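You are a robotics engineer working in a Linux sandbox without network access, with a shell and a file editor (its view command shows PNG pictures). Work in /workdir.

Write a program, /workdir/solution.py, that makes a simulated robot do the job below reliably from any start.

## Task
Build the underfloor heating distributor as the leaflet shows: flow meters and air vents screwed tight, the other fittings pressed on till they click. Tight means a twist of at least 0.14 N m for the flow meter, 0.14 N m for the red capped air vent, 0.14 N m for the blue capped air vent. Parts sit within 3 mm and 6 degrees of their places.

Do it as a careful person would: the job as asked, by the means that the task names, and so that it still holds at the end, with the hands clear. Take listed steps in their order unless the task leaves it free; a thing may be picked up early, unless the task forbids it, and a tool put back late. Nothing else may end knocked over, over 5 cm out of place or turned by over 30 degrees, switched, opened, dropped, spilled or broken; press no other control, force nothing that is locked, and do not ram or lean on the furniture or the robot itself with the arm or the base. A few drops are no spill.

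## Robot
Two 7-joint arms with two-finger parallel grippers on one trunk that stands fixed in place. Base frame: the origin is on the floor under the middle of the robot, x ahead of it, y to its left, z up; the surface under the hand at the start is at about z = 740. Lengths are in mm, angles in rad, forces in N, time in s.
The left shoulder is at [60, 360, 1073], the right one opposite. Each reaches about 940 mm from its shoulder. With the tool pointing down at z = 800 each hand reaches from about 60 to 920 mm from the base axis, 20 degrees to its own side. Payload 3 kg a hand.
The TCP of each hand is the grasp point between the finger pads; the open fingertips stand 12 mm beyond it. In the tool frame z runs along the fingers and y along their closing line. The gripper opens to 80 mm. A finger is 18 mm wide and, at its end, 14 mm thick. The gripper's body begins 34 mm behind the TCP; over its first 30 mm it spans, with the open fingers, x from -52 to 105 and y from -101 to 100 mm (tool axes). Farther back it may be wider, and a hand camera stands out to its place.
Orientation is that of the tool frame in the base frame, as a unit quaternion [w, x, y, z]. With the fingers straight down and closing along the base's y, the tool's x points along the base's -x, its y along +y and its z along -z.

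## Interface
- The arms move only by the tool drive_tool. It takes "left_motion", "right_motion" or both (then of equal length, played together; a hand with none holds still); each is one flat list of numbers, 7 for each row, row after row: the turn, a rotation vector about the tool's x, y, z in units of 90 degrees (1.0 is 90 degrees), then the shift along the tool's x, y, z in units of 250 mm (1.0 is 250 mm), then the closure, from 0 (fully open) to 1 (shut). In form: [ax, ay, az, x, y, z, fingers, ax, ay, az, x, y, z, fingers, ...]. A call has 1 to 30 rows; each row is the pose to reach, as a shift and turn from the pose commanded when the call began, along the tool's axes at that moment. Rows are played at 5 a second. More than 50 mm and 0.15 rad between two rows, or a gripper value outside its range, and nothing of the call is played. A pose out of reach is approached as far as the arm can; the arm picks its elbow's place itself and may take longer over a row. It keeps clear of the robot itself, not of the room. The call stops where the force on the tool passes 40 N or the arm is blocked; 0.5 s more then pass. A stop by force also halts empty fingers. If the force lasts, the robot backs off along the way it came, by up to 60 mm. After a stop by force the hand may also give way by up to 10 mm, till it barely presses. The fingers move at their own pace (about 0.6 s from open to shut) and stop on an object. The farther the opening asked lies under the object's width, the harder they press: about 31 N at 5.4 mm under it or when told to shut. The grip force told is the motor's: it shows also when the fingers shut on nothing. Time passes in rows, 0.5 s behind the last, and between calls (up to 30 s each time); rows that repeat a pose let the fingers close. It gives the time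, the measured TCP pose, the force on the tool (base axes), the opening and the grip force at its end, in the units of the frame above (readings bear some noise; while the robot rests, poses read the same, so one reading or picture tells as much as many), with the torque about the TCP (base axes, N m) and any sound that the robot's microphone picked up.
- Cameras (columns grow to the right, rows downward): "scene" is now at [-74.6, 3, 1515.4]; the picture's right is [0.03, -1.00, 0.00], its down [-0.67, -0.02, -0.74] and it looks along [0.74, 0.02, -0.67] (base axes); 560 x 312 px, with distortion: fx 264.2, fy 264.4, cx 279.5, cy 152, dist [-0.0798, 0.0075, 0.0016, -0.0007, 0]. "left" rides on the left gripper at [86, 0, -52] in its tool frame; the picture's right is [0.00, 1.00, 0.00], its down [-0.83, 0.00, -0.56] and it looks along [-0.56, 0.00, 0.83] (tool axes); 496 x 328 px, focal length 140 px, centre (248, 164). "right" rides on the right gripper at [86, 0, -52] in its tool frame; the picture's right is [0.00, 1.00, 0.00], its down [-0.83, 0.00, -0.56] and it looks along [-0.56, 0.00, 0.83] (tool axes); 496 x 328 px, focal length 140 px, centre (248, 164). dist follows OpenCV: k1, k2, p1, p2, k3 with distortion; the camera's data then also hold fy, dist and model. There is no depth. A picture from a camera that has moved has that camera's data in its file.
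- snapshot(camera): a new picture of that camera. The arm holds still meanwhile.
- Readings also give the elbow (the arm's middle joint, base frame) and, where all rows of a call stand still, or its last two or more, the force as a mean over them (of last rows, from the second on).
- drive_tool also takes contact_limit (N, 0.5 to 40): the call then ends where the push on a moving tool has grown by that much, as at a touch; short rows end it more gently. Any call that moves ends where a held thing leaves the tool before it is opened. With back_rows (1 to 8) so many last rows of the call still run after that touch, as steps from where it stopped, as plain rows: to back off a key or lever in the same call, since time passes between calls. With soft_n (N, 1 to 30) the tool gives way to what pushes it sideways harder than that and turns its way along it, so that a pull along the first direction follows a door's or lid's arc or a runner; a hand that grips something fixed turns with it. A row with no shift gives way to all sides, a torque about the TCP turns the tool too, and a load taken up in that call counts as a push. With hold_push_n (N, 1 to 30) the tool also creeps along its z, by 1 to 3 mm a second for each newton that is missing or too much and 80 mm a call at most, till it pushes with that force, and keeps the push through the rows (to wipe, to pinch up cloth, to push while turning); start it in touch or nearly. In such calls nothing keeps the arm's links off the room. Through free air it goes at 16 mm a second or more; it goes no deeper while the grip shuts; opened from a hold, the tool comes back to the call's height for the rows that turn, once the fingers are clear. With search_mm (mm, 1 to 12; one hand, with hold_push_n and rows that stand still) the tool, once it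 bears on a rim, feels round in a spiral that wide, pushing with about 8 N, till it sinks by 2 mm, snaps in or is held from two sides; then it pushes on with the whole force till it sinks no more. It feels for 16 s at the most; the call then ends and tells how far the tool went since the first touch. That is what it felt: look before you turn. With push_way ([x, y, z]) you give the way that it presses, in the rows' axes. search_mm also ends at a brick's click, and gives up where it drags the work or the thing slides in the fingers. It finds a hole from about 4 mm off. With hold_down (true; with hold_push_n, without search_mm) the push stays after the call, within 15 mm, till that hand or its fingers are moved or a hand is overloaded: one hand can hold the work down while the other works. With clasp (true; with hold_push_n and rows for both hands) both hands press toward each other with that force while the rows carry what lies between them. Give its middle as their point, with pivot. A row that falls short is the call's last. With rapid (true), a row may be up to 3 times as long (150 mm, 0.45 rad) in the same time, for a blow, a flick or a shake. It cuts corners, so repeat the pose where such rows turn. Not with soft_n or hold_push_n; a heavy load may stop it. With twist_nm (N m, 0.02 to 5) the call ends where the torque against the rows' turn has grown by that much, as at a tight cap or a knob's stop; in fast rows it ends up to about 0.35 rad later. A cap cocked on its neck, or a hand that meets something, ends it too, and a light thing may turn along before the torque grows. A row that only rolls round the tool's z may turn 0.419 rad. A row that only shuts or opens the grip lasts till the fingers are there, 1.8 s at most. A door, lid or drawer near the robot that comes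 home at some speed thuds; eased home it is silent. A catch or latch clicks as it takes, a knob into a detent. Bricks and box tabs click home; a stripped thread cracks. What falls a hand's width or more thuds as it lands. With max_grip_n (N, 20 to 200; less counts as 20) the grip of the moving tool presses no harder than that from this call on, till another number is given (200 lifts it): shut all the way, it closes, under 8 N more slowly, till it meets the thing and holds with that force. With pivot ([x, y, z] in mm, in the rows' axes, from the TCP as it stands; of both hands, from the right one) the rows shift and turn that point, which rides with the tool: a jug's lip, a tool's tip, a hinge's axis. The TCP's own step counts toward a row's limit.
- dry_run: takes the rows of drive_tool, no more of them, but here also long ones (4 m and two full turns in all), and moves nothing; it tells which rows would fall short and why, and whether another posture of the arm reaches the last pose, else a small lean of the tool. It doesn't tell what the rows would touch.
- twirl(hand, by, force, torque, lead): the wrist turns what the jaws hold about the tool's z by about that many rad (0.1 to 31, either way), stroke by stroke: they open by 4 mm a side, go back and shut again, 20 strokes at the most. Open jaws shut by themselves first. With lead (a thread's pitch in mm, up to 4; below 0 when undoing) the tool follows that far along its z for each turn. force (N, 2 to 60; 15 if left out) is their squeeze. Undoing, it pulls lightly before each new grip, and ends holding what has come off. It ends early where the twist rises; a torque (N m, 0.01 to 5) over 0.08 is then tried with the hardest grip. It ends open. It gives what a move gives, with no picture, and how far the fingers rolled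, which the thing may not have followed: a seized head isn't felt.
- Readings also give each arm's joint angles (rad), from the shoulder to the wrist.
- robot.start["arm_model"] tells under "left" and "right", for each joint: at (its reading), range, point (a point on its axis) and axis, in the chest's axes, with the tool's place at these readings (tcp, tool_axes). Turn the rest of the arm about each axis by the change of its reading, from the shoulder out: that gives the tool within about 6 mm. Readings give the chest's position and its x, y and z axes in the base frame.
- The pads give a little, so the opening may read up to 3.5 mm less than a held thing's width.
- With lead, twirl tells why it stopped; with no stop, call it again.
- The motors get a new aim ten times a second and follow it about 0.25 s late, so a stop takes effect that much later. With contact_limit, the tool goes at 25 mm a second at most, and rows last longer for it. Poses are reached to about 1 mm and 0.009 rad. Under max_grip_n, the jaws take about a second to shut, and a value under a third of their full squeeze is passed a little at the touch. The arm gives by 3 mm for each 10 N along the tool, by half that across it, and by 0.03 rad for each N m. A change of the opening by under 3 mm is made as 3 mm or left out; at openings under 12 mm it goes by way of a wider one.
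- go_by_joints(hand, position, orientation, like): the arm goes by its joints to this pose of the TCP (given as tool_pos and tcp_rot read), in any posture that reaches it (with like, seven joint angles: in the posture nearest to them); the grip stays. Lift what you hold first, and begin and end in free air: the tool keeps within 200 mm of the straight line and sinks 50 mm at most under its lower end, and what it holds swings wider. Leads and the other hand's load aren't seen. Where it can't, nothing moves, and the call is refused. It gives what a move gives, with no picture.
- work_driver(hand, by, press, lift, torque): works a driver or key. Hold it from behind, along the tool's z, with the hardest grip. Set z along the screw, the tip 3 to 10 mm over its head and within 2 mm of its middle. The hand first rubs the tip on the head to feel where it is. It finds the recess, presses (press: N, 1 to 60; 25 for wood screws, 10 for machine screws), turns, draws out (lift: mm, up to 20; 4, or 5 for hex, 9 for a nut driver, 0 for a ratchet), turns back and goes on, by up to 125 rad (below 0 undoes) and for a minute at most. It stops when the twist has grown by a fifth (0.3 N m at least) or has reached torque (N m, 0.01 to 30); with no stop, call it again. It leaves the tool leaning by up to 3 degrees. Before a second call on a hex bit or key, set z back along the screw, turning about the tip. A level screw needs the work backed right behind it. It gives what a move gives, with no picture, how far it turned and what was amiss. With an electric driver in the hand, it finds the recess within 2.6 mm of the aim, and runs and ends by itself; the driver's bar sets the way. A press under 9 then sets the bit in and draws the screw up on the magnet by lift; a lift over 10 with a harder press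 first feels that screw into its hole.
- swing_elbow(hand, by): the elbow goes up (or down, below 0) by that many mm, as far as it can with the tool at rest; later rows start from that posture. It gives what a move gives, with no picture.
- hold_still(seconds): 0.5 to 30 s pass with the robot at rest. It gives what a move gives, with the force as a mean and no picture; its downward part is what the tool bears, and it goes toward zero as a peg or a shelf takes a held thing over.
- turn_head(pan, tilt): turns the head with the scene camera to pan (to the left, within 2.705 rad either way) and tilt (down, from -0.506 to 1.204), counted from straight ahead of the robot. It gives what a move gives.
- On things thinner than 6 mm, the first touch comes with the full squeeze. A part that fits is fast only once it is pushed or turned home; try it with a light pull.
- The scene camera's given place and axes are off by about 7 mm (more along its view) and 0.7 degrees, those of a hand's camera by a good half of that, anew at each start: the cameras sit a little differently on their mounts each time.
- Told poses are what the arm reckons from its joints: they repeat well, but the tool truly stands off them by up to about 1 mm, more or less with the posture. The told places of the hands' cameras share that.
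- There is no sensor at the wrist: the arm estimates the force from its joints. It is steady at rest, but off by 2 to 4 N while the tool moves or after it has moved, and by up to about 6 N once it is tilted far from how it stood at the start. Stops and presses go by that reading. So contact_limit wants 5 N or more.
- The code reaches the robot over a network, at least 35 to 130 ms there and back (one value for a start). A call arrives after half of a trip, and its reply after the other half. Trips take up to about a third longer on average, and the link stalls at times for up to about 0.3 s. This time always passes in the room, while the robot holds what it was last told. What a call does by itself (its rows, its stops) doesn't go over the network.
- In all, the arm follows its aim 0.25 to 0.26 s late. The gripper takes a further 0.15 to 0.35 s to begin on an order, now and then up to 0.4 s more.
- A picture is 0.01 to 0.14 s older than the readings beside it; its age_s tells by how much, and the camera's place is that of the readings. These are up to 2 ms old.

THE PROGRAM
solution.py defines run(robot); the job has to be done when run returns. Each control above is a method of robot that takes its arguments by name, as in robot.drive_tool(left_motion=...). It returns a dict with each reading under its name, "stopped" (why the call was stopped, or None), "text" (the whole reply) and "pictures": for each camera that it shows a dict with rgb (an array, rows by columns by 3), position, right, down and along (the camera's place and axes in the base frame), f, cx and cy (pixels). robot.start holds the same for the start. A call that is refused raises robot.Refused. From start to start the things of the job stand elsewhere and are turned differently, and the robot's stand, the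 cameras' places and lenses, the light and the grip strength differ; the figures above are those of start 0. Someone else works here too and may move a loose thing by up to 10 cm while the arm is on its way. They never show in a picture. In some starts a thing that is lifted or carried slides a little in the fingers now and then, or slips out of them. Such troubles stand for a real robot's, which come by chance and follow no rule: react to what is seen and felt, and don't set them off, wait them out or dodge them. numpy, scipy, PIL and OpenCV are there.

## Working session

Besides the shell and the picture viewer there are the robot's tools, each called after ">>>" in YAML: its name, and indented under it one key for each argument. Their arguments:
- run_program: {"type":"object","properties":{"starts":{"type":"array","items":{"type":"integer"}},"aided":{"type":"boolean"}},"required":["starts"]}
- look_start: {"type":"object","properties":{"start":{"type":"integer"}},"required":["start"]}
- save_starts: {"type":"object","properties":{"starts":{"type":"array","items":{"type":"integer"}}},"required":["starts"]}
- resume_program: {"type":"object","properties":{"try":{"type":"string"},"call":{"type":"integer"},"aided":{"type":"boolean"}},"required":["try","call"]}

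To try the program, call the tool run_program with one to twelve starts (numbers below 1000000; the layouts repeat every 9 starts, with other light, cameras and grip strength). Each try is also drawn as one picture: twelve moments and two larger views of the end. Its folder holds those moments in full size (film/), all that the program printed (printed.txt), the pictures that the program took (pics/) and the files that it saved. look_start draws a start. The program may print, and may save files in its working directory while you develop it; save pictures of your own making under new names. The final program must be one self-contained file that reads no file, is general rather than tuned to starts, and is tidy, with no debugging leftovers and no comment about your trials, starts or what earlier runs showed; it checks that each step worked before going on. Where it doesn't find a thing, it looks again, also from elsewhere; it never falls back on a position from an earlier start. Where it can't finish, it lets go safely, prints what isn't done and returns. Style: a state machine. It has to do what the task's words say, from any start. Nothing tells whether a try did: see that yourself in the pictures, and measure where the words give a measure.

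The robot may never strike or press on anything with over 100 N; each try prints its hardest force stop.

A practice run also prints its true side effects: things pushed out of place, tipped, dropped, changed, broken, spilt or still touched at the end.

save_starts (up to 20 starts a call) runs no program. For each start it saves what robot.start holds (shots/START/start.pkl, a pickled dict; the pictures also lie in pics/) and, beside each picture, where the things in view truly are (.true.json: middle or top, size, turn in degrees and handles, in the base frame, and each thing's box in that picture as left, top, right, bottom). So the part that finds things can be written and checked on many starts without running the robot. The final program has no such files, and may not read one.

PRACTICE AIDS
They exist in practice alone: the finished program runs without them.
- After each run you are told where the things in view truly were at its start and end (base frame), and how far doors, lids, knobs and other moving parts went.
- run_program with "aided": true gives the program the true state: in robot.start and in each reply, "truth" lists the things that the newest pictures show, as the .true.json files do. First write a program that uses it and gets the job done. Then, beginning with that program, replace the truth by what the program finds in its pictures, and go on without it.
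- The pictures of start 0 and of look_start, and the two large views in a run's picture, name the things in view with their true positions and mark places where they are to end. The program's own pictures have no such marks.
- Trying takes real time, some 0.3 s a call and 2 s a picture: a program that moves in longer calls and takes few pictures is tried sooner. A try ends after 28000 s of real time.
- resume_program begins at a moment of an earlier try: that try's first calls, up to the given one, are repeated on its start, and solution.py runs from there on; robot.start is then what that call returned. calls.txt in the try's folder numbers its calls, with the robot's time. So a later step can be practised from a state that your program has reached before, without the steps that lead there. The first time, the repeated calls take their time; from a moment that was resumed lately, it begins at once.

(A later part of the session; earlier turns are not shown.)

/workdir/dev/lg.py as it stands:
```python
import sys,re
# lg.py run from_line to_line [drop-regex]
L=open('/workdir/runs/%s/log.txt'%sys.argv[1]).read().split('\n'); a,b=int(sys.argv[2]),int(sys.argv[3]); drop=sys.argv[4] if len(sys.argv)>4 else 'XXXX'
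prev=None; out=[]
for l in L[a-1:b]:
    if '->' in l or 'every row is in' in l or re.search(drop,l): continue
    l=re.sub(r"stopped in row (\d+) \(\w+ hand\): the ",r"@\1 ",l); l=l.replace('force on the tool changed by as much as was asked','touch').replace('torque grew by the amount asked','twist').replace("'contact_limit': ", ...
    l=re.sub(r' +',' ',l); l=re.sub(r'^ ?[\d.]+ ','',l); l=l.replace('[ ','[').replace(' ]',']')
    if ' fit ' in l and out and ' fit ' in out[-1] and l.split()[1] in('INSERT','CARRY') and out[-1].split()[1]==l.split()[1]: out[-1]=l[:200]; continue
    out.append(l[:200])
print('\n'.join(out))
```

>>> run_program:
  starts: [100,101,102,103,104,105,106,107,108,109]

```text
start 100: the program ran to its end; ended at 1398 s after 586 calls; force stops 0; side effects: none; picture: runs/040_start100/film.png
truly, at the start (base frame, mm): red banded manifold bar middle [930.0, 258.0, 778.0], turned -90.0 degrees; blue banded manifold bar middle [930.0, -267.0, 778.0], turned -90.0 degrees; bar clamp middle [681.0, 322.0, 747.0], turned -118.0 degrees; bar clamp middle [687.0, 383.0, 747.0], turned -119.0 degrees; bar clamp middle [598.0, -257.0, 747.0], turned -86.0 degrees; bar clamp middle [596.0, -377.0, 747.0], turned -115.0 degrees; flow meter middle [724.0, 259.0, 769.0], turned -112.0 degrees; flow meter middle [860.0, 299.0, 769.0], turned -88.0 degrees; flow meter middle [841.0, 362.0, 769.0], turned -109.0 degrees; valve actuator middle [754.0, -202.0, 765.0], turned -108.0 degrees; valve actuator middle [839.0, -314.0, 765.0], turned -112.0 degrees; valve actuator middle [843.0, -381.0, 765.0], turned -66.0 degrees; red capped air vent middle [841.0, 179.0, 764.0], turned -54.0 degrees; blue capped air vent middle [676.0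, -242.0, 764.0], turned -112.0 degrees; red dial thermometer middle [759.0, 330.0, 751.0], turned -90.0 degrees; blue dial thermometer middle [664.0, -300.0, 751.0], turned -83.0 degrees
truly, at the end (base frame, mm): red banded manifold bar middle [806.0, -2.0, 820.0], turned -90.0 degrees; blue banded manifold bar middle [710.0, -2.0, 792.0], turned -90.0 degrees; bar clamp middle [806.0, 63.0, 848.0], turned -90.0 degrees; bar clamp middle [710.0, 63.0, 820.0], turned -90.0 degrees; bar clamp middle [710.0, -113.0, 820.0], turned -90.0 degrees; bar clamp middle [806.0, -113.0, 848.0], turned -90.0 degrees; flow meter middle [806.0, -26.0, 870.0], turned -114.0 degrees; flow meter middle [806.0, -74.0, 870.0], turned -90.0 degrees; flow meter middle [806.0, 22.0, 870.0], turned -104.0 degrees; valve actuator middle [710.0, -74.0, 838.0], turned -139.0 degrees; valve actuator middle [710.0, -26.0, 838.0], turned -112.0 degrees; valve actuator middle [710.0, 22.0, 838.0], turned -60.0 degrees; red capped air vent middle [806.0, -156.0, 865.0], turned -56.0 degrees; blue capped air vent middle [710.0, -156.0, 837.0], turned -101.0 degrees; red dial thermometer middle [806.0, 100.0, 851.0], turned -127.0 degrees; blue dial thermometer middle [709.0, 100.0, 823.0], turned -59.0 degrees
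The distributor is built.

start 101: the program ran to its end; ended at 1388 s after 597 calls; force stops 0; side effects: none; picture: runs/040_start101/film.png
truly, at the start (base frame, mm): red banded manifold bar middle [930.0, 259.0, 778.0], turned -90.0 degrees; blue banded manifold bar middle [930.0, -266.0, 778.0], turned -90.0 degrees; bar clamp middle [560.0, 254.0, 747.0], turned -105.0 degrees; bar clamp middle [564.0, 329.0, 747.0], turned -60.0 degrees; bar clamp middle [689.0, -292.0, 747.0], turned -74.0 degrees; bar clamp middle [631.0, -473.0, 747.0], turned -113.0 degrees; flow meter middle [835.0, 139.0, 769.0], turned -78.0 degrees; flow meter middle [849.0, 244.0, 769.0], turned -121.0 degrees; flow meter middle [848.0, 378.0, 769.0], turned -58.0 degrees; valve actuator middle [828.0, -186.0, 765.0], turned -123.0 degrees; valve actuator middle [738.0, -198.0, 765.0], turned -87.0 degrees; valve actuator middle [858.0, -429.0, 765.0], turned -69.0 degrees; red capped air vent middle [755.0, 198.0, 764.0], turned -126.0 degrees; blue capped air vent middle [650.0, -233.0, 764.0], turned -88.0 degrees; red dial thermometer middle [800.0, 320.0, 751.0], turned -81.0 degrees; blue dial thermometer middle [795.0, -262.0, 751.0], turned -126.0 degrees
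truly, at the end (base frame, mm): red banded manifold bar middle [806.0, -1.0, 820.0], turned -90.0 degrees; blue banded manifold bar middle [710.0, -2.0, 792.0], turned -90.0 degrees; bar clamp middle [806.0, 63.0, 848.0], turned -90.0 degrees; bar clamp middle [710.0, 63.0, 820.0], turned -90.0 degrees; bar clamp middle [710.0, -113.0, 820.0], turned -90.0 degrees; bar clamp middle [806.0, -113.0, 848.0], turned -90.0 degrees; flow meter middle [806.0, -25.0, 870.0], turned -58.0 degrees; flow meter middle [806.0, -73.0, 870.0], turned -122.0 degrees; flow meter middle [806.0, 23.0, 870.0], turned -52.0 degrees; valve actuator middle [710.0, -26.0, 838.0], turned -126.0 degrees; valve actuator middle [710.0, -74.0, 838.0], turned -109.0 degrees; valve actuator middle [710.0, 22.0, 838.0], turned -104.0 degrees; red capped air vent middle [807.0, -155.0, 865.0], turned -120.0 degrees; blue capped air vent middle [711.0, -156.0, 837.0], turned -77.0 degrees; red dial thermometer middle [805.0, 101.0, 851.0], turned -120.0 degrees; blue dial thermometer middle [709.0, 100.0, 823.0], turned -101.0 degrees
The distributor is built.

start 102: the program ran to its end; ended at 1442 s after 624 calls; force stops 0; side effects: none; picture: runs/040_start102/film.png
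truly, at the start (base frame, mm): red banded manifold bar middle [930.0, 358.0, 778.0], turned -90.0 degrees; blue banded manifold bar middle [930.0, -167.0, 778.0], turned -90.0 degrees; bar clamp middle [603.0, 346.0, 747.0], turned -96.0 degrees; bar clamp middle [620.0, 509.0, 747.0], turned -128.0 degrees; bar clamp middle [670.0, -271.0, 747.0], turned -117.0 degrees; bar clamp middle [586.0, -233.0, 747.0], turned -111.0 degrees; flow meter middle [779.0, 283.0, 769.0], turned -128.0 degrees; flow meter middle [859.0, 424.0, 769.0], turned -93.0 degrees; flow meter middle [857.0, 493.0, 769.0], turned -92.0 degrees; valve actuator middle [824.0, -140.0, 765.0], turned -105.0 degrees; valve actuator middle [764.0, -112.0, 765.0], turned -85.0 degrees; valve actuator middle [833.0, -207.0, 765.0], turned -116.0 degrees; red capped air vent middle [822.0, 215.0, 764.0], turned -112.0 degrees; blue capped air vent middle [692.0, -182.0, 764.0], turned -65.0 degrees; red dial thermometer middle [700.0, 392.0, 751.0], turned -84.0 degrees; blue dial thermometer middle [758.0, -223.0, 751.0], turned -123.0 degrees
truly, at the end (base frame, mm): red banded manifold bar middle [806.0, 97.0, 820.0], turned -90.0 degrees; blue banded manifold bar middle [710.0, 97.0, 792.0], turned -90.0 degrees; bar clamp middle [710.0, 163.0, 820.0], turned -90.0 degrees; bar clamp middle [806.0, 163.0, 848.0], turned -90.0 degrees; bar clamp middle [806.0, -13.0, 848.0], turned 90.0 degrees; bar clamp middle [710.0, -13.0, 820.0], turned -90.0 degrees; flow meter middle [806.0, 26.0, 870.0], turned -116.0 degrees; flow meter middle [806.0, 74.0, 870.0], turned -100.0 degrees; flow meter middle [806.0, 122.0, 870.0], turned -85.0 degrees; valve actuator middle [710.0, 74.0, 838.0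], turned -101.0 degrees; valve actuator middle [710.0, 122.0, 838.0], turned -126.0 degrees; valve actuator middle [710.0, 26.0, 838.0], turned -123.0 degrees; red capped air vent middle [806.0, -56.0, 865.0], turned -86.0 degrees; blue capped air vent middle [710.0, -56.0, 837.0], turned -59.0 degrees; red dial thermometer middle [806.0, 200.0, 851.0], turned -115.0 degrees; blue dial thermometer middle [710.0, 200.0, 823.0], turned -99.0 degrees
The distributor is built.

start 103: the program ran to its end; ended at 750 s after 382 calls; force stops 1, the hardest at 40 N; side effects: none; picture: runs/040_start103/film.png
truly, at the start (base frame, mm): red banded manifold bar middle [930.0, 258.0, 778.0], turned -90.0 degrees; blue banded manifold bar middle [930.0, -267.0, 778.0], turned -90.0 degrees; bar clamp middle [693.0, 241.0, 747.0], turned -122.0 degrees; bar clamp middle [655.0, 434.0, 747.0], turned -52.0 degrees; bar clamp middle [579.0, -348.0, 747.0], turned -97.0 degrees; bar clamp middle [748.0, -493.0, 747.0], turned -92.0 degrees; flow meter middle [774.0, 130.0, 769.0], turned -94.0 degrees; flow meter middle [799.0, 226.0, 769.0], turned -103.0 degrees; flow meter middle [836.0, 350.0, 769.0], turned -71.0 degrees; valve actuator middle [775.0, -258.0, 765.0], turned -103.0 degrees; valve actuator middle [839.0, -257.0, 765.0], turned -92.0 degrees; valve actuator middle [860.0, -363.0, 765.0], turned -75.0 degrees; red capped air vent middle [718.0, 168.0, 764.0], turned -60.0 degrees; blue capped air vent middle [753.0, -177.0, 764.0], turned -114.0 degrees; red dial thermometer middle [705.0, 305.0, 751.0], turned -86.0 degrees; blue dial thermometer middle [698.0, -322.0, 751.0], turned -120.0 degrees
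truly, at the end (base frame, mm): red banded manifold bar middle [940.0, 259.0, 778.0], turned -91.0 degrees; blue banded manifold bar middle [710.0, -1.0, 792.0], turned -90.0 degrees; bar clamp middle [693.0, 241.0, 747.0], turned -122.0 degrees; bar clamp middle [655.0, 434.0, 747.0], turned -52.0 degrees; bar clamp middle [579.0, -348.0, 747.0], turned -97.0 degrees; bar clamp middle [748.0, -493.0, 747.0], turned -92.0 degrees; flow meter middle [582.0, 35.0, 769.0], turned -91.0 degrees; flow meter middle [799.0, 226.0, 769.0], turned -103.0 degrees; flow meter middle [836.0, 350.0, 769.0], turned -71.0 degrees; valve actuator middle [775.0, -258.0, 765.0], turned -103.0 degrees; valve actuator middle [584.0, -86.0, 765.0], turned -86.0 degrees; valve actuator middle [860.0, -363.0, 765.0], turned -75.0 degrees; red capped air vent middle [583.0, 125.0, 764.0], turned -54.0 degrees; blue capped air vent middle [584.0, -175.0, 764.0], turned -114.0 degrees; red dial thermometer middle [705.0, 305.0, 751.0], turned -86.0 degrees; blue dial thermometer middle [698.0, -322.0, 751.0], turned -120.0 degrees
INSERT: the left arm falls short
PICK: the fingers met something on their way to the red bar
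PICK: the fingers met something on their way to the red bar
PICK: the fingers met something on their way to the red bar
PICK: the fingers met something on their way to the red bar
PICK: the fingers met something on their way to the red bar
PICK: the fingers met something on their way to the red bar
PICK: the fingers met something on their way to the red bar
PICK: the fingers met something on their way to the red bar
PICK: the fingers met something on their way to the red bar
PICK: the fingers met something on their way to the red bar
PICK: the fingers met something on their way to the red bar
PICK: the fingers met something on their way to the red bar
PICK: the fingers met something on their way to the red bar
PICK: the fingers met something on their way to the red bar
PICK: the fingers met something on their way to the red bar
Giving up: too many tries have failed.
Not fitted: red bar, clamp, clamp, clamp, clamp, flow meter, flow meter, flow meter, actuator, actuator, actuator, blue vent, red vent, red thermometer, blue thermometer, red wheel, blue wheel.

start 104: the program ran to its end; ended at 1391 s after 602 calls; force stops 1, the hardest at 40 N; side effects: none; picture: runs/040_start104/film.png
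truly, at the start (base frame, mm): red banded manifold bar middle [930.0, 258.0, 778.0], turned -90.0 degrees; blue banded manifold bar middle [930.0, -267.0, 778.0], turned -90.0 degrees; bar clamp middle [742.0, 324.0, 747.0], turned -109.0 degrees; bar clamp middle [566.0, 419.0, 747.0], turned -61.0 degrees; bar clamp middle [783.0, -399.0, 747.0], turned -89.0 degrees; bar clamp middle [701.0, -395.0, 747.0], turned -80.0 degrees; flow meter middle [790.0, 252.0, 769.0], turned -107.0 degrees; flow meter middle [730.0, 264.0, 769.0], turned -115.0 degrees; flow meter middle [844.0, 387.0, 769.0], turned -98.0 degrees; valve actuator middle [825.0, -209.0, 765.0], turned -83.0 degrees; valve actuator middle [855.0, -295.0, 765.0], turned -77.0 degrees; valve actuator middle [848.0, -357.0, 765.0], turned -98.0 degrees; red capped air vent middle [770.0, 170.0, 764.0], turned -123.0 degrees; blue capped air vent middle [702.0, -276.0, 764.0], turned -104.0 degrees; red dial thermometer middle [824.0, 323.0, 751.0], turned -114.0 degrees; blue dial thermometer middle [639.0, -331.0, 751.0], turned -110.0 degrees
truly, at the end (base frame, mm): red banded manifold bar middle [806.0, -1.0, 820.0], turned -90.0 degrees; blue banded manifold bar middle [710.0, -2.0, 792.0], turned -90.0 degrees; bar clamp middle [710.0, 63.0, 820.0], turned -90.0 degrees; bar clamp middle [806.0, 63.0, 848.0], turned -90.0 degrees; bar clamp middle [806.0, -113.0, 848.0], turned -90.0 degrees; bar clamp middle [710.0, -113.0, 820.0], turned -90.0 degrees; flow meter middle [806.0, -24.0, 870.0], turned -104.0 degrees; flow meter middle [806.0, -72.0, 870.0], turned -113.0 degrees; flow meter middle [806.0, 24.0, 870.0], turned -87.0 degrees; valve actuator middle [710.0, -74.0, 838.0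], turned -101.0 degrees; valve actuator middle [710.0, -26.0, 838.0], turned -80.0 degrees; valve actuator middle [710.0, 22.0, 838.0], turned -132.0 degrees; red capped air vent middle [807.0, -154.0, 865.0], turned -118.0 degrees; blue capped air vent middle [710.0, -156.0, 837.0], turned -100.0 degrees; red dial thermometer middle [805.0, 102.0, 851.0], turned -149.0 degrees; blue dial thermometer middle [710.0, 100.0, 823.0], turned -92.0 degrees
The distributor is built.

start 105: the program ran to its end; ended at 1444 s after 636 calls; force stops 1, the hardest at 40 N; side effects: none; picture: runs/040_start105/film.png
truly, at the start (base frame, mm): red banded manifold bar middle [930.0, 258.0, 778.0], turned -90.0 degrees; blue banded manifold bar middle [930.0, -267.0, 778.0], turned -90.0 degrees; bar clamp middle [764.0, 291.0, 747.0], turned -62.0 degrees; bar clamp middle [582.0, 432.0, 747.0], turned -127.0 degrees; bar clamp middle [580.0, -295.0, 747.0], turned -69.0 degrees; bar clamp middle [578.0, -406.0, 747.0], turned -124.0 degrees; flow meter middle [767.0, 219.0, 769.0], turned -110.0 degrees; flow meter middle [858.0, 240.0, 769.0], turned -117.0 degrees; flow meter middle [834.0, 345.0, 769.0], turned -95.0 degrees; valve actuator middle [845.0, -200.0, 765.0], turned -102.0 degrees; valve actuator middle [851.0, -265.0, 765.0], turned -65.0 degrees; valve actuator middle [845.0, -428.0, 765.0], turned -97.0 degrees; red capped air vent middle [638.0, 108.0, 764.0], turned -112.0 degrees; blue capped air vent middle [686.0, -231.0, 764.0], turned -82.0 degrees; red dial thermometer middle [683.0, 310.0, 751.0], turned -118.0 degrees; blue dial thermometer middle [801.0, -346.0, 751.0], turned -85.0 degrees
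truly, at the end (base frame, mm): red banded manifold bar middle [806.0, -1.0, 820.0], turned -90.0 degrees; blue banded manifold bar middle [710.0, -2.0, 792.0], turned -90.0 degrees; bar clamp middle [710.0, 63.0, 820.0], turned -90.0 degrees; bar clamp middle [806.0, 63.0, 848.0], turned -90.0 degrees; bar clamp middle [806.0, -113.0, 848.0], turned -90.0 degrees; bar clamp middle [710.0, -113.0, 820.0], turned -90.0 degrees; flow meter middle [806.0, -24.0, 870.0], turned -103.0 degrees; flow meter middle [806.0, -72.0, 870.0], turned -110.0 degrees; flow meter middle [806.0, 24.0, 870.0], turned -92.0 degrees; valve actuator middle [710.0, -74.0, 838.0], turned -112.0 degrees; valve actuator middle [710.0, -26.0, 838.0], turned -62.0 degrees; valve actuator middle [710.0, 22.0, 838.0], turned -139.0 degrees; red capped air vent middle [807.0, -154.0, 865.0], turned -107.0 degrees; blue capped air vent middle [710.0, -156.0, 837.0], turned -76.0 degrees; red dial thermometer middle [805.0, 102.0, 851.0], turned -146.0 degrees; blue dial thermometer middle [710.0, 100.0, 823.0], turned -61.0 degrees
The distributor is built.

start 106: the program ran to its end; ended at 1431 s after 594 calls; force stops 0; side effects: none; picture: runs/040_start106/film.png
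truly, at the start (base frame, mm): red banded manifold bar middle [930.0, 258.0, 778.0], turned -90.0 degrees; blue banded manifold bar middle [930.0, -267.0, 778.0], turned -90.0 degrees; bar clamp middle [678.0, 255.0, 747.0], turned -105.0 degrees; bar clamp middle [561.0, 316.0, 747.0], turned -100.0 degrees; bar clamp middle [664.0, -356.0, 747.0], turned -87.0 degrees; bar clamp middle [692.0, -464.0, 747.0], turned -107.0 degrees; flow meter middle [785.0, 197.0, 769.0], turned -87.0 degrees; flow meter middle [839.0, 266.0, 769.0], turned -88.0 degrees; flow meter middle [837.0, 429.0, 769.0], turned -113.0 degrees; valve actuator middle [832.0, -167.0, 765.0], turned -94.0 degrees; valve actuator middle [732.0, -240.0, 765.0], turned -126.0 degrees; valve actuator middle [844.0, -259.0, 765.0], turned -117.0 degrees; red capped air vent middle [726.0, 188.0, 764.0], turned -122.0 degrees; blue capped air vent middle [662.0, -228.0, 764.0], turned -115.0 degrees; red dial thermometer middle [781.0, 316.0, 751.0], turned -105.0 degrees; blue dial thermometer middle [777.0, -330.0, 751.0], turned -106.0 degrees
truly, at the end (base frame, mm): red banded manifold bar middle [806.0, -1.0, 820.0], turned -90.0 degrees; blue banded manifold bar middle [710.0, -1.0, 792.0], turned -90.0 degrees; bar clamp middle [806.0, 63.0, 848.0], turned -90.0 degrees; bar clamp middle [710.0, 63.0, 820.0], turned -90.0 degrees; bar clamp middle [806.0, -113.0, 848.0], turned -90.0 degrees; bar clamp middle [710.0, -113.0, 820.0], turned -90.0 degrees; flow meter middle [806.0, -24.0, 870.0], turned -64.0 degrees; flow meter middle [806.0, -72.0, 870.0], turned -84.0 degrees; flow meter middle [806.0, 24.0, 870.0], turned -105.0 degrees; valve actuator middle [710.0, -24.0, 838.0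], turned -106.0 degrees; valve actuator middle [710.0, -72.0, 838.0], turned -132.0 degrees; valve actuator middle [710.0, 24.0, 838.0], turned -136.0 degrees; red capped air vent middle [806.0, -154.0, 865.0], turned -114.0 degrees; blue capped air vent middle [711.0, -154.0, 837.0], turned -104.0 degrees; red dial thermometer middle [806.0, 102.0, 851.0], turned -144.0 degrees; blue dial thermometer middle [710.0, 102.0, 823.0], turned -87.0 degrees
The distributor is built.

start 107: the program ran to its end; ended at 1463 s after 631 calls; force stops 0; side effects: none; picture: runs/040_start107/film.png
truly, at the start (base frame, mm): red banded manifold bar middle [930.0, 258.0, 778.0], turned -90.0 degrees; blue banded manifold bar middle [930.0, -267.0, 778.0], turned -90.0 degrees; bar clamp middle [569.0, 224.0, 747.0], turned -102.0 degrees; bar clamp middle [818.0, 460.0, 747.0], turned -93.0 degrees; bar clamp middle [568.0, -323.0, 747.0], turned -70.0 degrees; bar clamp middle [653.0, -423.0, 747.0], turned -96.0 degrees; flow meter middle [818.0, 161.0, 769.0], turned -94.0 degrees; flow meter middle [835.0, 232.0, 769.0], turned -86.0 degrees; flow meter middle [847.0, 401.0, 769.0], turned -98.0 degrees; valve actuator middle [787.0, -183.0, 765.0], turned -91.0 degrees; valve actuator middle [815.0, -255.0, 765.0], turned -72.0 degrees; valve actuator middle [837.0, -432.0, 765.0], turned -69.0 degrees; red capped air vent middle [734.0, 199.0, 764.0], turned -97.0 degrees; blue capped air vent middle [693.0, -244.0, 764.0], turned -90.0 degrees; red dial thermometer middle [854.0, 288.0, 751.0], turned -61.0 degrees; blue dial thermometer middle [772.0, -330.0, 751.0], turned -102.0 degrees
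truly, at the end (base frame, mm): red banded manifold bar middle [806.0, -2.0, 820.0], turned -90.0 degrees; blue banded manifold bar middle [710.0, -3.0, 792.0], turned -90.0 degrees; bar clamp middle [806.0, 63.0, 848.0], turned -90.0 degrees; bar clamp middle [710.0, 63.0, 820.0], turned -90.0 degrees; bar clamp middle [806.0, -113.0, 848.0], turned -90.0 degrees; bar clamp middle [710.0, -113.0, 820.0], turned -90.0 degrees; flow meter middle [806.0, -74.0, 870.0], turned -86.0 degrees; flow meter middle [806.0, -26.0, 870.0], turned -90.0 degrees; flow meter middle [806.0, 22.0, 870.0], turned -105.0 degrees; valve actuator middle [710.0, -26.0, 838.0], turned -92.0 degrees; valve actuator middle [710.0, -74.0, 838.0], turned -77.0 degrees; valve actuator middle [710.0, 22.0, 838.0], turned -53.0 degrees; red capped air vent middle [806.0, -156.0, 865.0], turned -128.0 degrees; blue capped air vent middle [710.0, -156.0, 837.0], turned -73.0 degrees; red dial thermometer middle [806.0, 100.0, 851.0], turned -98.0 degrees; blue dial thermometer middle [709.0, 100.0, 823.0], turned -82.0 degrees
INSERT: the red wheel does not sit in the fingers as it was taken
The distributor is built.

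start 108: the program ran to its end; ended at 1506 s after 677 calls; force stops 0; side effects: none; picture: runs/040_start108/film.png
truly, at the start (base frame, mm): red banded manifold bar middle [930.0, 258.0, 778.0], turned -90.0 degrees; blue banded manifold bar middle [930.0, -267.0, 778.0], turned -90.0 degrees; bar clamp middle [566.0, 288.0, 747.0], turned -123.0 degrees; bar clamp middle [606.0, 342.0, 747.0], turned -94.0 degrees; bar clamp middle [598.0, -376.0, 747.0], turned -52.0 degrees; bar clamp middle [744.0, -388.0, 747.0], turned -95.0 degrees; flow meter middle [729.0, 214.0, 769.0], turned -76.0 degrees; flow meter middle [835.0, 234.0, 769.0], turned -120.0 degrees; flow meter middle [856.0, 337.0, 769.0], turned -126.0 degrees; valve actuator middle [847.0, -238.0, 765.0], turned -81.0 degrees; valve actuator middle [746.0, -205.0, 765.0], turned -112.0 degrees; valve actuator middle [857.0, -348.0, 765.0], turned -60.0 degrees; red capped air vent middle [764.0, 160.0, 764.0], turned -65.0 degrees; blue capped air vent middle [833.0, -167.0, 764.0], turned -117.0 degrees; red dial thermometer middle [730.0, 291.0, 751.0], turned -97.0 degrees; blue dial thermometer middle [734.0, -290.0, 751.0], turned -63.0 degrees
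truly, at the end (base frame, mm): red banded manifold bar middle [806.0, -1.0, 820.0], turned -90.0 degrees; blue banded manifold bar middle [710.0, -2.0, 792.0], turned -90.0 degrees; bar clamp middle [710.0, 63.0, 820.0], turned -90.0 degrees; bar clamp middle [806.0, 63.0, 848.0], turned -90.0 degrees; bar clamp middle [710.0, -113.0, 820.0], turned -91.0 degrees; bar clamp middle [806.0, -113.0, 848.0], turned -90.0 degrees; flow meter middle [806.0, -24.0, 870.0], turned -75.0 degrees; flow meter middle [806.0, -72.0, 870.0], turned -110.0 degrees; flow meter middle [806.0, 24.0, 870.0], turned -115.0 degrees; valve actuator middle [710.0, -26.0, 838.0], turned -82.0 degrees; valve actuator middle [710.0, -74.0, 838.0], turned -132.0 degrees; valve actuator middle [710.0, 22.0, 838.0], turned -55.0 degrees; red capped air vent middle [807.0, -154.0, 865.0], turned -67.0 degrees; blue capped air vent middle [710.0, -156.0, 837.0], turned -130.0 degrees; red dial thermometer middle [806.0, 102.0, 851.0], turned -128.0 degrees; blue dial thermometer middle [710.0, 100.0, 823.0], turned -32.0 degrees
CARRY: the blue wheel slipped out of the fingers
PICK: the fingers met something on their way to the blue wheel
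PICK: the fingers met something on their way to the blue wheel
PICK: the fingers did not close squarely on the blue wheel
The distributor is built.

start 109: the program ran to its end; ended at 1641 s after 729 calls; force stops 0; side effects: none; picture: runs/040_start109/film.png
truly, at the start (base frame, mm): red banded manifold bar middle [930.0, 258.0, 778.0], turned -90.0 degrees; blue banded manifold bar middle [930.0, -267.0, 778.0], turned -90.0 degrees; bar clamp middle [681.0, 322.0, 747.0], turned -118.0 degrees; bar clamp middle [687.0, 383.0, 747.0], turned -119.0 degrees; bar clamp middle [598.0, -257.0, 747.0], turned -86.0 degrees; bar clamp middle [596.0, -377.0, 747.0], turned -115.0 degrees; flow meter middle [724.0, 259.0, 769.0], turned -112.0 degrees; flow meter middle [860.0, 299.0, 769.0], turned -88.0 degrees; flow meter middle [841.0, 362.0, 769.0], turned -109.0 degrees; valve actuator middle [754.0, -202.0, 765.0], turned -108.0 degrees; valve actuator middle [839.0, -314.0, 765.0], turned -112.0 degrees; valve actuator middle [843.0, -381.0, 765.0], turned -66.0 degrees; red capped air vent middle [841.0, 179.0, 764.0], turned -54.0 degrees; blue capped air vent middle [676.0, -242.0, 764.0], turned -112.0 degrees; red dial thermometer middle [759.0, 330.0, 751.0], turned -90.0 degrees; blue dial thermometer middle [664.0, -300.0, 751.0], turned -83.0 degrees
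truly, at the end (base frame, mm): red banded manifold bar middle [806.0, -1.0, 820.0], turned -90.0 degrees; blue banded manifold bar middle [710.0, -2.0, 792.0], turned -90.0 degrees; bar clamp middle [806.0, 63.0, 848.0], turned -89.0 degrees; bar clamp middle [710.0, 63.0, 820.0], turned -90.0 degrees; bar clamp middle [710.0, -113.0, 820.0], turned -90.0 degrees; bar clamp middle [806.0, -113.0, 848.0], turned -90.0 degrees; flow meter middle [806.0, -24.0, 870.0], turned -114.0 degrees; flow meter middle [806.0, -72.0, 870.0], turned -88.0 degrees; flow meter middle [806.0, 24.0, 870.0], turned -99.0 degrees; valve actuator middle [710.0, -74.0, 838.0], turned -131.0 degrees; valve actuator middle [710.0, -26.0, 838.0], turned -105.0 degrees; valve actuator middle [710.0, 22.0, 838.0], turned -105.0 degrees; red capped air vent middle [806.0, -154.0, 865.0], turned -53.0 degrees; blue capped air vent middle [710.0, -156.0, 837.0], turned -81.0 degrees; red dial thermometer middle [806.0, 102.0, 851.0], turned -90.0 degrees; blue dial thermometer middle [710.0, 100.0, 823.0], turned -63.0 degrees
CARRY: the red vent slipped out of the fingers
CARRY: the blue vent slipped out of the fingers
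CHECK: the blue vent is not in its place
INSERT: the red thermometer does not sit in the fingers as it was taken
The distributor is built.
```

```bash
cd /workdir/runs/040_start103; ls; grep -n -i -B6 -A12 "out of reach" calls.txt | cut -c1-260 | head -60; head -c 1500 calls.txt
```

```text
calls.txt
film
film.png
pics
printed.txt
solution.py
1 3.8 s drive_tool
2 7.0 s drive_tool
3 7.0 s snapshot
4 9.5 s drive_tool
5 9.6 s snapshot
6 12.3 s drive_tool
7 12.4 s snapshot
8 15.8 s drive_tool
9 15.8 s snapshot
10 21.8 s drive_tool
11 21.9 s snapshot
12 24.1 s drive_tool
13 24.1 s snapshot
14 27.7 s drive_tool
15 27.8 s snapshot
16 30.2 s drive_tool
17 30.2 s snapshot
18 33.0 s drive_tool
19 33.1 s snapshot
20 36.5 s drive_tool
21 36.5 s snapshot
22 39.7 s drive_tool
23 42.5 s drive_tool
24 42.5 s snapshot
25 44.9 s drive_tool
26 45.0 s snapshot
27 47.7 s drive_tool
28 47.8 s snapshot
29 51.1 s drive_tool
30 51.2 s snapshot
31 57.2 s drive_tool
32 57.2 s snapshot
33 59.4 s drive_tool
34 59.5 s snapshot
35 63.0 s drive_tool
36 63.1 s snapshot
37 65.5 s drive_tool
38 65.5 s snapshot
39 68.3 s drive_tool
40 68.3 s snapshot
41 71.7 s drive_tool
42 71.8 s snapshot
43 87.8 s dry_run
44 93.5 s drive_tool
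45 93.5 s snapshot
46 97.0 s drive_tool
47 97.0 s snapshot
48 98.4 s drive_tool
49 101.4 s drive_tool
50 103.9 s drive_tool
51 105.2 s drive_tool
52 106.8 s drive_tool
53 106.9 s snapshot
54 111.2 s drive_tool
55 111.2 s dry_run
56 115.6 s drive_tool
57 115.7 s snapshot
58 119.2 s drive_tool
59 119.2 s snapshot
60 121.1 s drive_tool
61 123.7 s drive_tool
62 126.3 s drive_tool
63 127.6 s drive_tool
64 129.2 s drive_tool
65 129.3 s snapshot
66 130.1 s dry_run
67 132.5 s drive_tool
68 132.5 s snapshot
69 135.6 s drive_tool
70 135.7 s snapshot
71 137.1 s drive_tool
72 140.9 s drive_tool
73 143.2 s drive_tool
74 144.9 s drive_tool
```

```bash
cd /workdir/dev; for s in 56 60; do echo "=== $s"; n=$(grep -n DROP ../runs/039_start$s/log.txt | tail -1 | cut -d: -f1); python3 lg.py 039_start$s $n 2000 'dry_run| fit ' | grep -E "MOVE|TROUBLE|hold|left the|out of reach|force" | cut -c1-185 | head -50; done
```

```text
=== 56
c194 CARRY TROUBLE
c207 PLAN MOVE left red bar [842.6 268.1 760.3] tilt 90.0 yaw 82.3 pick [831.9 293.8 763.8][-7.7 5. 0.1] place [478.1 -90.7 763.7][15. 5. 0.] ASIDE score 12.0 joints [0.737, 0.89, -0.66
c215 PICK hold [-9.7 -24. 3.8] planned [-13.7 -24. 4.7]
c239 PLAN MOVE right red bar [529.5 -102.5 760.2] tilt 90.0 yaw -74.5 pick [475.2 -92.7 763.3][15.4 30. 0.1] place [505.8 -83.3 808.][15. -60. 0.] ASIDE score 7.1 joints [-0.428, 0.494,
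c247 PICK hold [-36.9 -24. 25.3] planned [-41.6 -24. 27.5]
c259 PLAN MOVE right red bar [507.7 -107.4 758.2] tilt 0.0 yaw 14.8 pick [501.6 -84.2 806.2][14.8 -0. 0.] place [502.9 -54.1 806.2][15. -0. 0.] ASIDE score 8.0 joints [-0.405, 0.522, 1.
c265 PICK hold [0.1 -24. 44.1] planned [0. -24. 48.]
c277 PLAN MOVE right red bar [508.8 -77.1 758.2] tilt 0.0 yaw 15.0 pick [502.6 -53.9 806.2][15. -0. 0.] place [503. -24.1 806.2][15. -0. 0.] ASIDE score 8.0 joints [-0.38, 0.496, 1.038,
c283 PICK hold [0.2 -24. 43.9] planned [0. -24. 48.]
c297 PLAN MOVE right red bar [507.7 -46.1 758.2] tilt 0.0 yaw 15.2 pick [501.4 -22.9 806.2][15.2 -0. 0.] place [502.8 -114.1 806.2][15. -0. 0.] ASIDE score 8.0 joints [-2.246, 0.607, 1.
c303 PICK hold [0.2 -24. 44.3] planned [-0. -24. 48.]
c315 PLAN MOVE right red bar [508.6 -137.6 758.2] tilt 0.0 yaw 15.1 pick [502.3 -114.4 806.2][15.1 -0. 0.] place [502.9 -84.1 806.2][15. -0. 0.] ASIDE score 8.0 joints [-0.318, 0.443, 0
c321 PICK hold [-0.6 -24. 44.2] planned [0. -24. 48.]
c333 PLAN MOVE right red bar [508.5 -108.1 758.2] tilt 0.0 yaw 15.1 pick [502.3 -84.9 806.2][15.1 -0. 0.] place [502.9 -54.1 806.2][15. -0. 0.] ASIDE score 8.0 joints [-0.291, 0.433, 0.
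c339 PICK hold [0.6 -24. 44.2] planned [-0. -24. 48.]
c351 PLAN MOVE right red bar [508.6 -77.5 758.2] tilt 0.0 yaw 14.7 pick [502.6 -54.3 806.2][14.7 -0. 0.] place [503. -24.1 806.2][15. -0. 0.] ASIDE score 8.0 joints [-0.278, 0.424, 0.92
c357 PICK hold [0.8 -24. 44.1] planned [0. -24. 48.]
c362 LAY drive r 4 [503.4 -23. 802.3] [15.2 -0.9 0.] o 73.2 F [-2.3, 1.4, -0.3] Tz 0.06 ['@1 force on the tool passed its limit at 40 N (the readings are from after the stop)']
c362 LAY TROUBLE
c366 PLAN MOVE left red bar [509. -47.6 758.2] tilt 0.0 yaw 15.1 pick [502.8 -24.4 806.2][15.1 0. -0.] place [503. -114.1 806.2][0. -0. 0.] ASIDE score 7.5 joints [0.892, -0.593, -1.23,
c372 PICK hold [-0.3 -24. 43.7] planned [0. -24. 48.]
c373 CARRY drive l 10 [502.8 -94.8 838.4] [3. 0.1 -0.1] o 59.3 F [-0.8, 1.1, -6.0] Tz -0.16 ['left hand out of reach, approached as far as the arm can: row 9 (row 9: joint 1 at its end 
c373 CARRY TROUBLE
c375 RECOVER go_by_joints time: 725.5 | left_tool_pos: [537.7, 193.0, 1071.5] | left_tcp_rot: [-0.002, -0.005, 1.0, 0.003] | left_wrist_force: [-0.4, 0.2, -5.5] | left_ft_torque: [0.08,
c382 PLAN MOVE right flow meter [582.5 36.6 740.2] tilt 0.0 yaw -179.9 pick [582.5 36.6 781.7][15.1 -0. -0.] place [542.7 -264.8 781.7][15. -0. 0.] ASIDE score 9.9 joints [-2.306, 0.532
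c387 PICK hold [1.1 0. 41.9] planned [0. 0. 41.5]
c394 PLAN MOVE left red bar [509.4 -46. 758.2] tilt 0.0 yaw 15.2 pick [504.8 -22.4 809.1][15.2 -30. -0.] place [504.9 5.9 809.1][0. -30. 0.] ASIDE score 7.0 joints [-0.234, -0.218, -0.0
c400 PICK hold [-21.8 -24. 41.9] planned [-23.9 -24. 44.9]
c412 PLAN MOVE left red bar [503.8 -17.4 758.2] tilt 0.0 yaw -0.4 pick [505.7 6.5 809.1][-0.4 -30. -0.] place [505. 35.9 809.1][0. -30. 0.] ASIDE score 7.1 joints [0.382, 0.269, 0.253, 
c418 PICK hold [-21.5 -24. 42.] planned [-23.9 -24. 44.9]
c430 PLAN MOVE left red bar [504.4 12.5 758.2] tilt 0.0 yaw 0.0 pick [506.2 36.5 809.1][0. -30. 0.] place [505. 65.9 809.1][0. -30. 0.] ASIDE score 7.1 joints [0.236, 0.279, 0.4, 2.182,
c436 PICK hold [-21.1 -24. 42.4] planned [-23.9 -24. 44.9]
c448 PLAN MOVE left red bar [502.4 42.8 758.2] tilt 0.0 yaw -0.2 pick [504.2 66.8 809.1][-0.2 -30. 0.] place [504.9 -24.1 809.1][0. -30. 0.] ASIDE score 7.1 joints [0.037, 0.312, 0.604,
c454 PICK hold [-20.9 -24. 42.2] planned [-23.9 -24. 44.9]
=== 60
c170 CARRY TROUBLE
c194 PLAN MOVE left red bar [929.9 232.3 765.8] tilt 0.0 yaw -0.0 pick [927.9 256.3 816.8][-0. 35. -0.] place [501.3 125.7 808.8][-15. 35. 0.] ASIDE score 5.7 joints [0.429, 0.332, -0.0
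c200 PICK hold [26.8 -24. 39.7] planned [27.6 -24. 42.9]
c212 PLAN MOVE left red bar [495. 102.6 757.8] tilt 0.0 yaw -14.5 pick [501. 125.8 805.8][-14.5 -0. 0.] place [503.2 35.2 805.8][-15. -0. 0.] ASIDE score 8.0 joints [0.093, 0.302, 0.545
c218 PICK hold [0.6 -24. 44.7] planned [-0. -24. 48.]
c230 PLAN MOVE left red bar [496.8 10.8 757.8] tilt 0.0 yaw -16.0 pick [503.4 33.9 805.8][-16. -0. 0.] place [503.2 65.2 805.8][-15. -0. 0.] ASIDE score 8.0 joints [-0.051, 0.333, 0.689
c236 PICK hold [-0. -24. 44.8] planned [0. -24. 48.]
c248 PLAN MOVE left red bar [496.4 40.7 757.8] tilt 0.0 yaw -15.7 pick [502.9 63.8 805.8][-15.7 -0. 0.] place [503.2 95.2 805.8][-15. -0. 0.] ASIDE score 8.0 joints [-0.14, 0.361, 0.782
c254 PICK hold [1. -24. 44.5] planned [0. -24. 48.]
c255 CARRY drive l 7 [503.1 63.8 877.3] [-15.5 0.2 -0.1] o 49.1 F [-1.4, 0.8, 2.2] Tz -0.06 ['@4 held thing left the tool']
c255 CARRY TROUBLE
c265 PLAN MOVE right red bar [494.8 40.6 757.8] tilt 0.0 yaw -15.6 pick [501.3 63.7 805.8][-15.6 -0. 0.] place [503. 95.2 805.8][0. -0. 0.] ASIDE score 7.6 joints [-1.161, -0.339, 0.899
c271 PICK hold [1.5 -24. 44.2] planned [-0. -24. 48.]
c285 PLAN MOVE right red bar [503. 70.3 757.8] tilt 0.0 yaw -0.3 pick [503.2 94.3 805.8][-0.3 -0. 0.] place [503.1 125.2 805.8][0. -0. 0.] ASIDE score 7.5 joints [-1.196, -0.349, 0.935,
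c291 PICK hold [-0.3 -24. 44.3] planned [0. -24. 48.]
c305 PLAN MOVE right red bar [501.8 100.6 757.8] tilt 0.0 yaw 0.1 pick [501.7 124.6 805.8][0.1 -0. 0.] place [503. 35.2 805.8][0. -0. 0.] ASIDE score 7.6 joints [-1.187, -0.368, 0.929, 
c311 PICK hold [1.1 -24. 44.4] planned [-0. -24. 48.]
c325 PLAN MOVE right red bar [501.6 9.4 757.8] tilt 0.0 yaw 0.4 pick [501.5 33.4 805.8][0.4 -0. 0.] place [503. 65.2 805.8][0. -0. 0.] ASIDE score 8.0 joints [-1.171, -0.354, 0.911, 2.6
c331 PICK hold [0.3 -24. 44.8] planned [-0. -24. 48.]
c345 PLAN MOVE right red bar [502.2 39.9 757.8] tilt 0.0 yaw 0.2 pick [502.2 63.9 805.8][0.2 -0. 0.] place [503. 95.2 805.8][0. -0. 0.] ASIDE score 7.8 joints [-1.201, -0.353, 0.941, 2.
c351 PICK drive r 2 {g200} [502. 64.8 802.3] [0.2 -0. -0.2] o 80.0 F [0.0, 0.0, 0.6] Tz 0.2 ['@1 force on the tool passed its limit at 40 N (the readings are from after the stop)']
c351 PICK hold [0.1 -24. 44.5] planned [0. -24. 48.]
c352 CARRY TROUBLE
c362 PLAN MOVE left red bar [502.2 39.7 757.8] tilt 0.0 yaw 0.2 pick [503.9 63.8 808.7][0.2 -30. 0.] place [504.8 95.2 808.7][0. -30. 0.] ASIDE score 7.1 joints [0.693, 0.255, -0.059, 2
c368 PICK hold [-21.9 -24. 42.3] planned [-23.9 -24. 44.9]
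c380 PLAN MOVE left red bar [503.7 69.5 757.8] tilt 0.0 yaw -0.4 pick [505.7 93.5 808.7][-0.4 -30. 0.] place [504.8 125.2 808.7][0. -30. 0.] ASIDE score 7.1 joints [0.497, 0.258, 0.134,
c386 PICK hold [-21.5 -24. 42.4] planned [-23.9 -24. 44.9]
c398 PLAN MOVE left red bar [503.3 99.6 757.8] tilt 0.0 yaw 0.1 pick [505.1 123.6 808.7][0.1 -30. -0.] place [504.8 35.2 808.7][0. -30. 0.] ASIDE score 7.1 joints [0.253, 0.278, 0.382, 
c404 PICK hold [-21.4 -24. 42.6] planned [-23.9 -24. 44.9]
c405 CARRY drive l 8 [503.9 35.1 838.] [-0.3 -29.9 -0.1] o 0.0 F [-1.6, 2.5, 3.0] Tz 0.1 ['@8 held thing left the tool']
c405 CARRY TROUBLE
```

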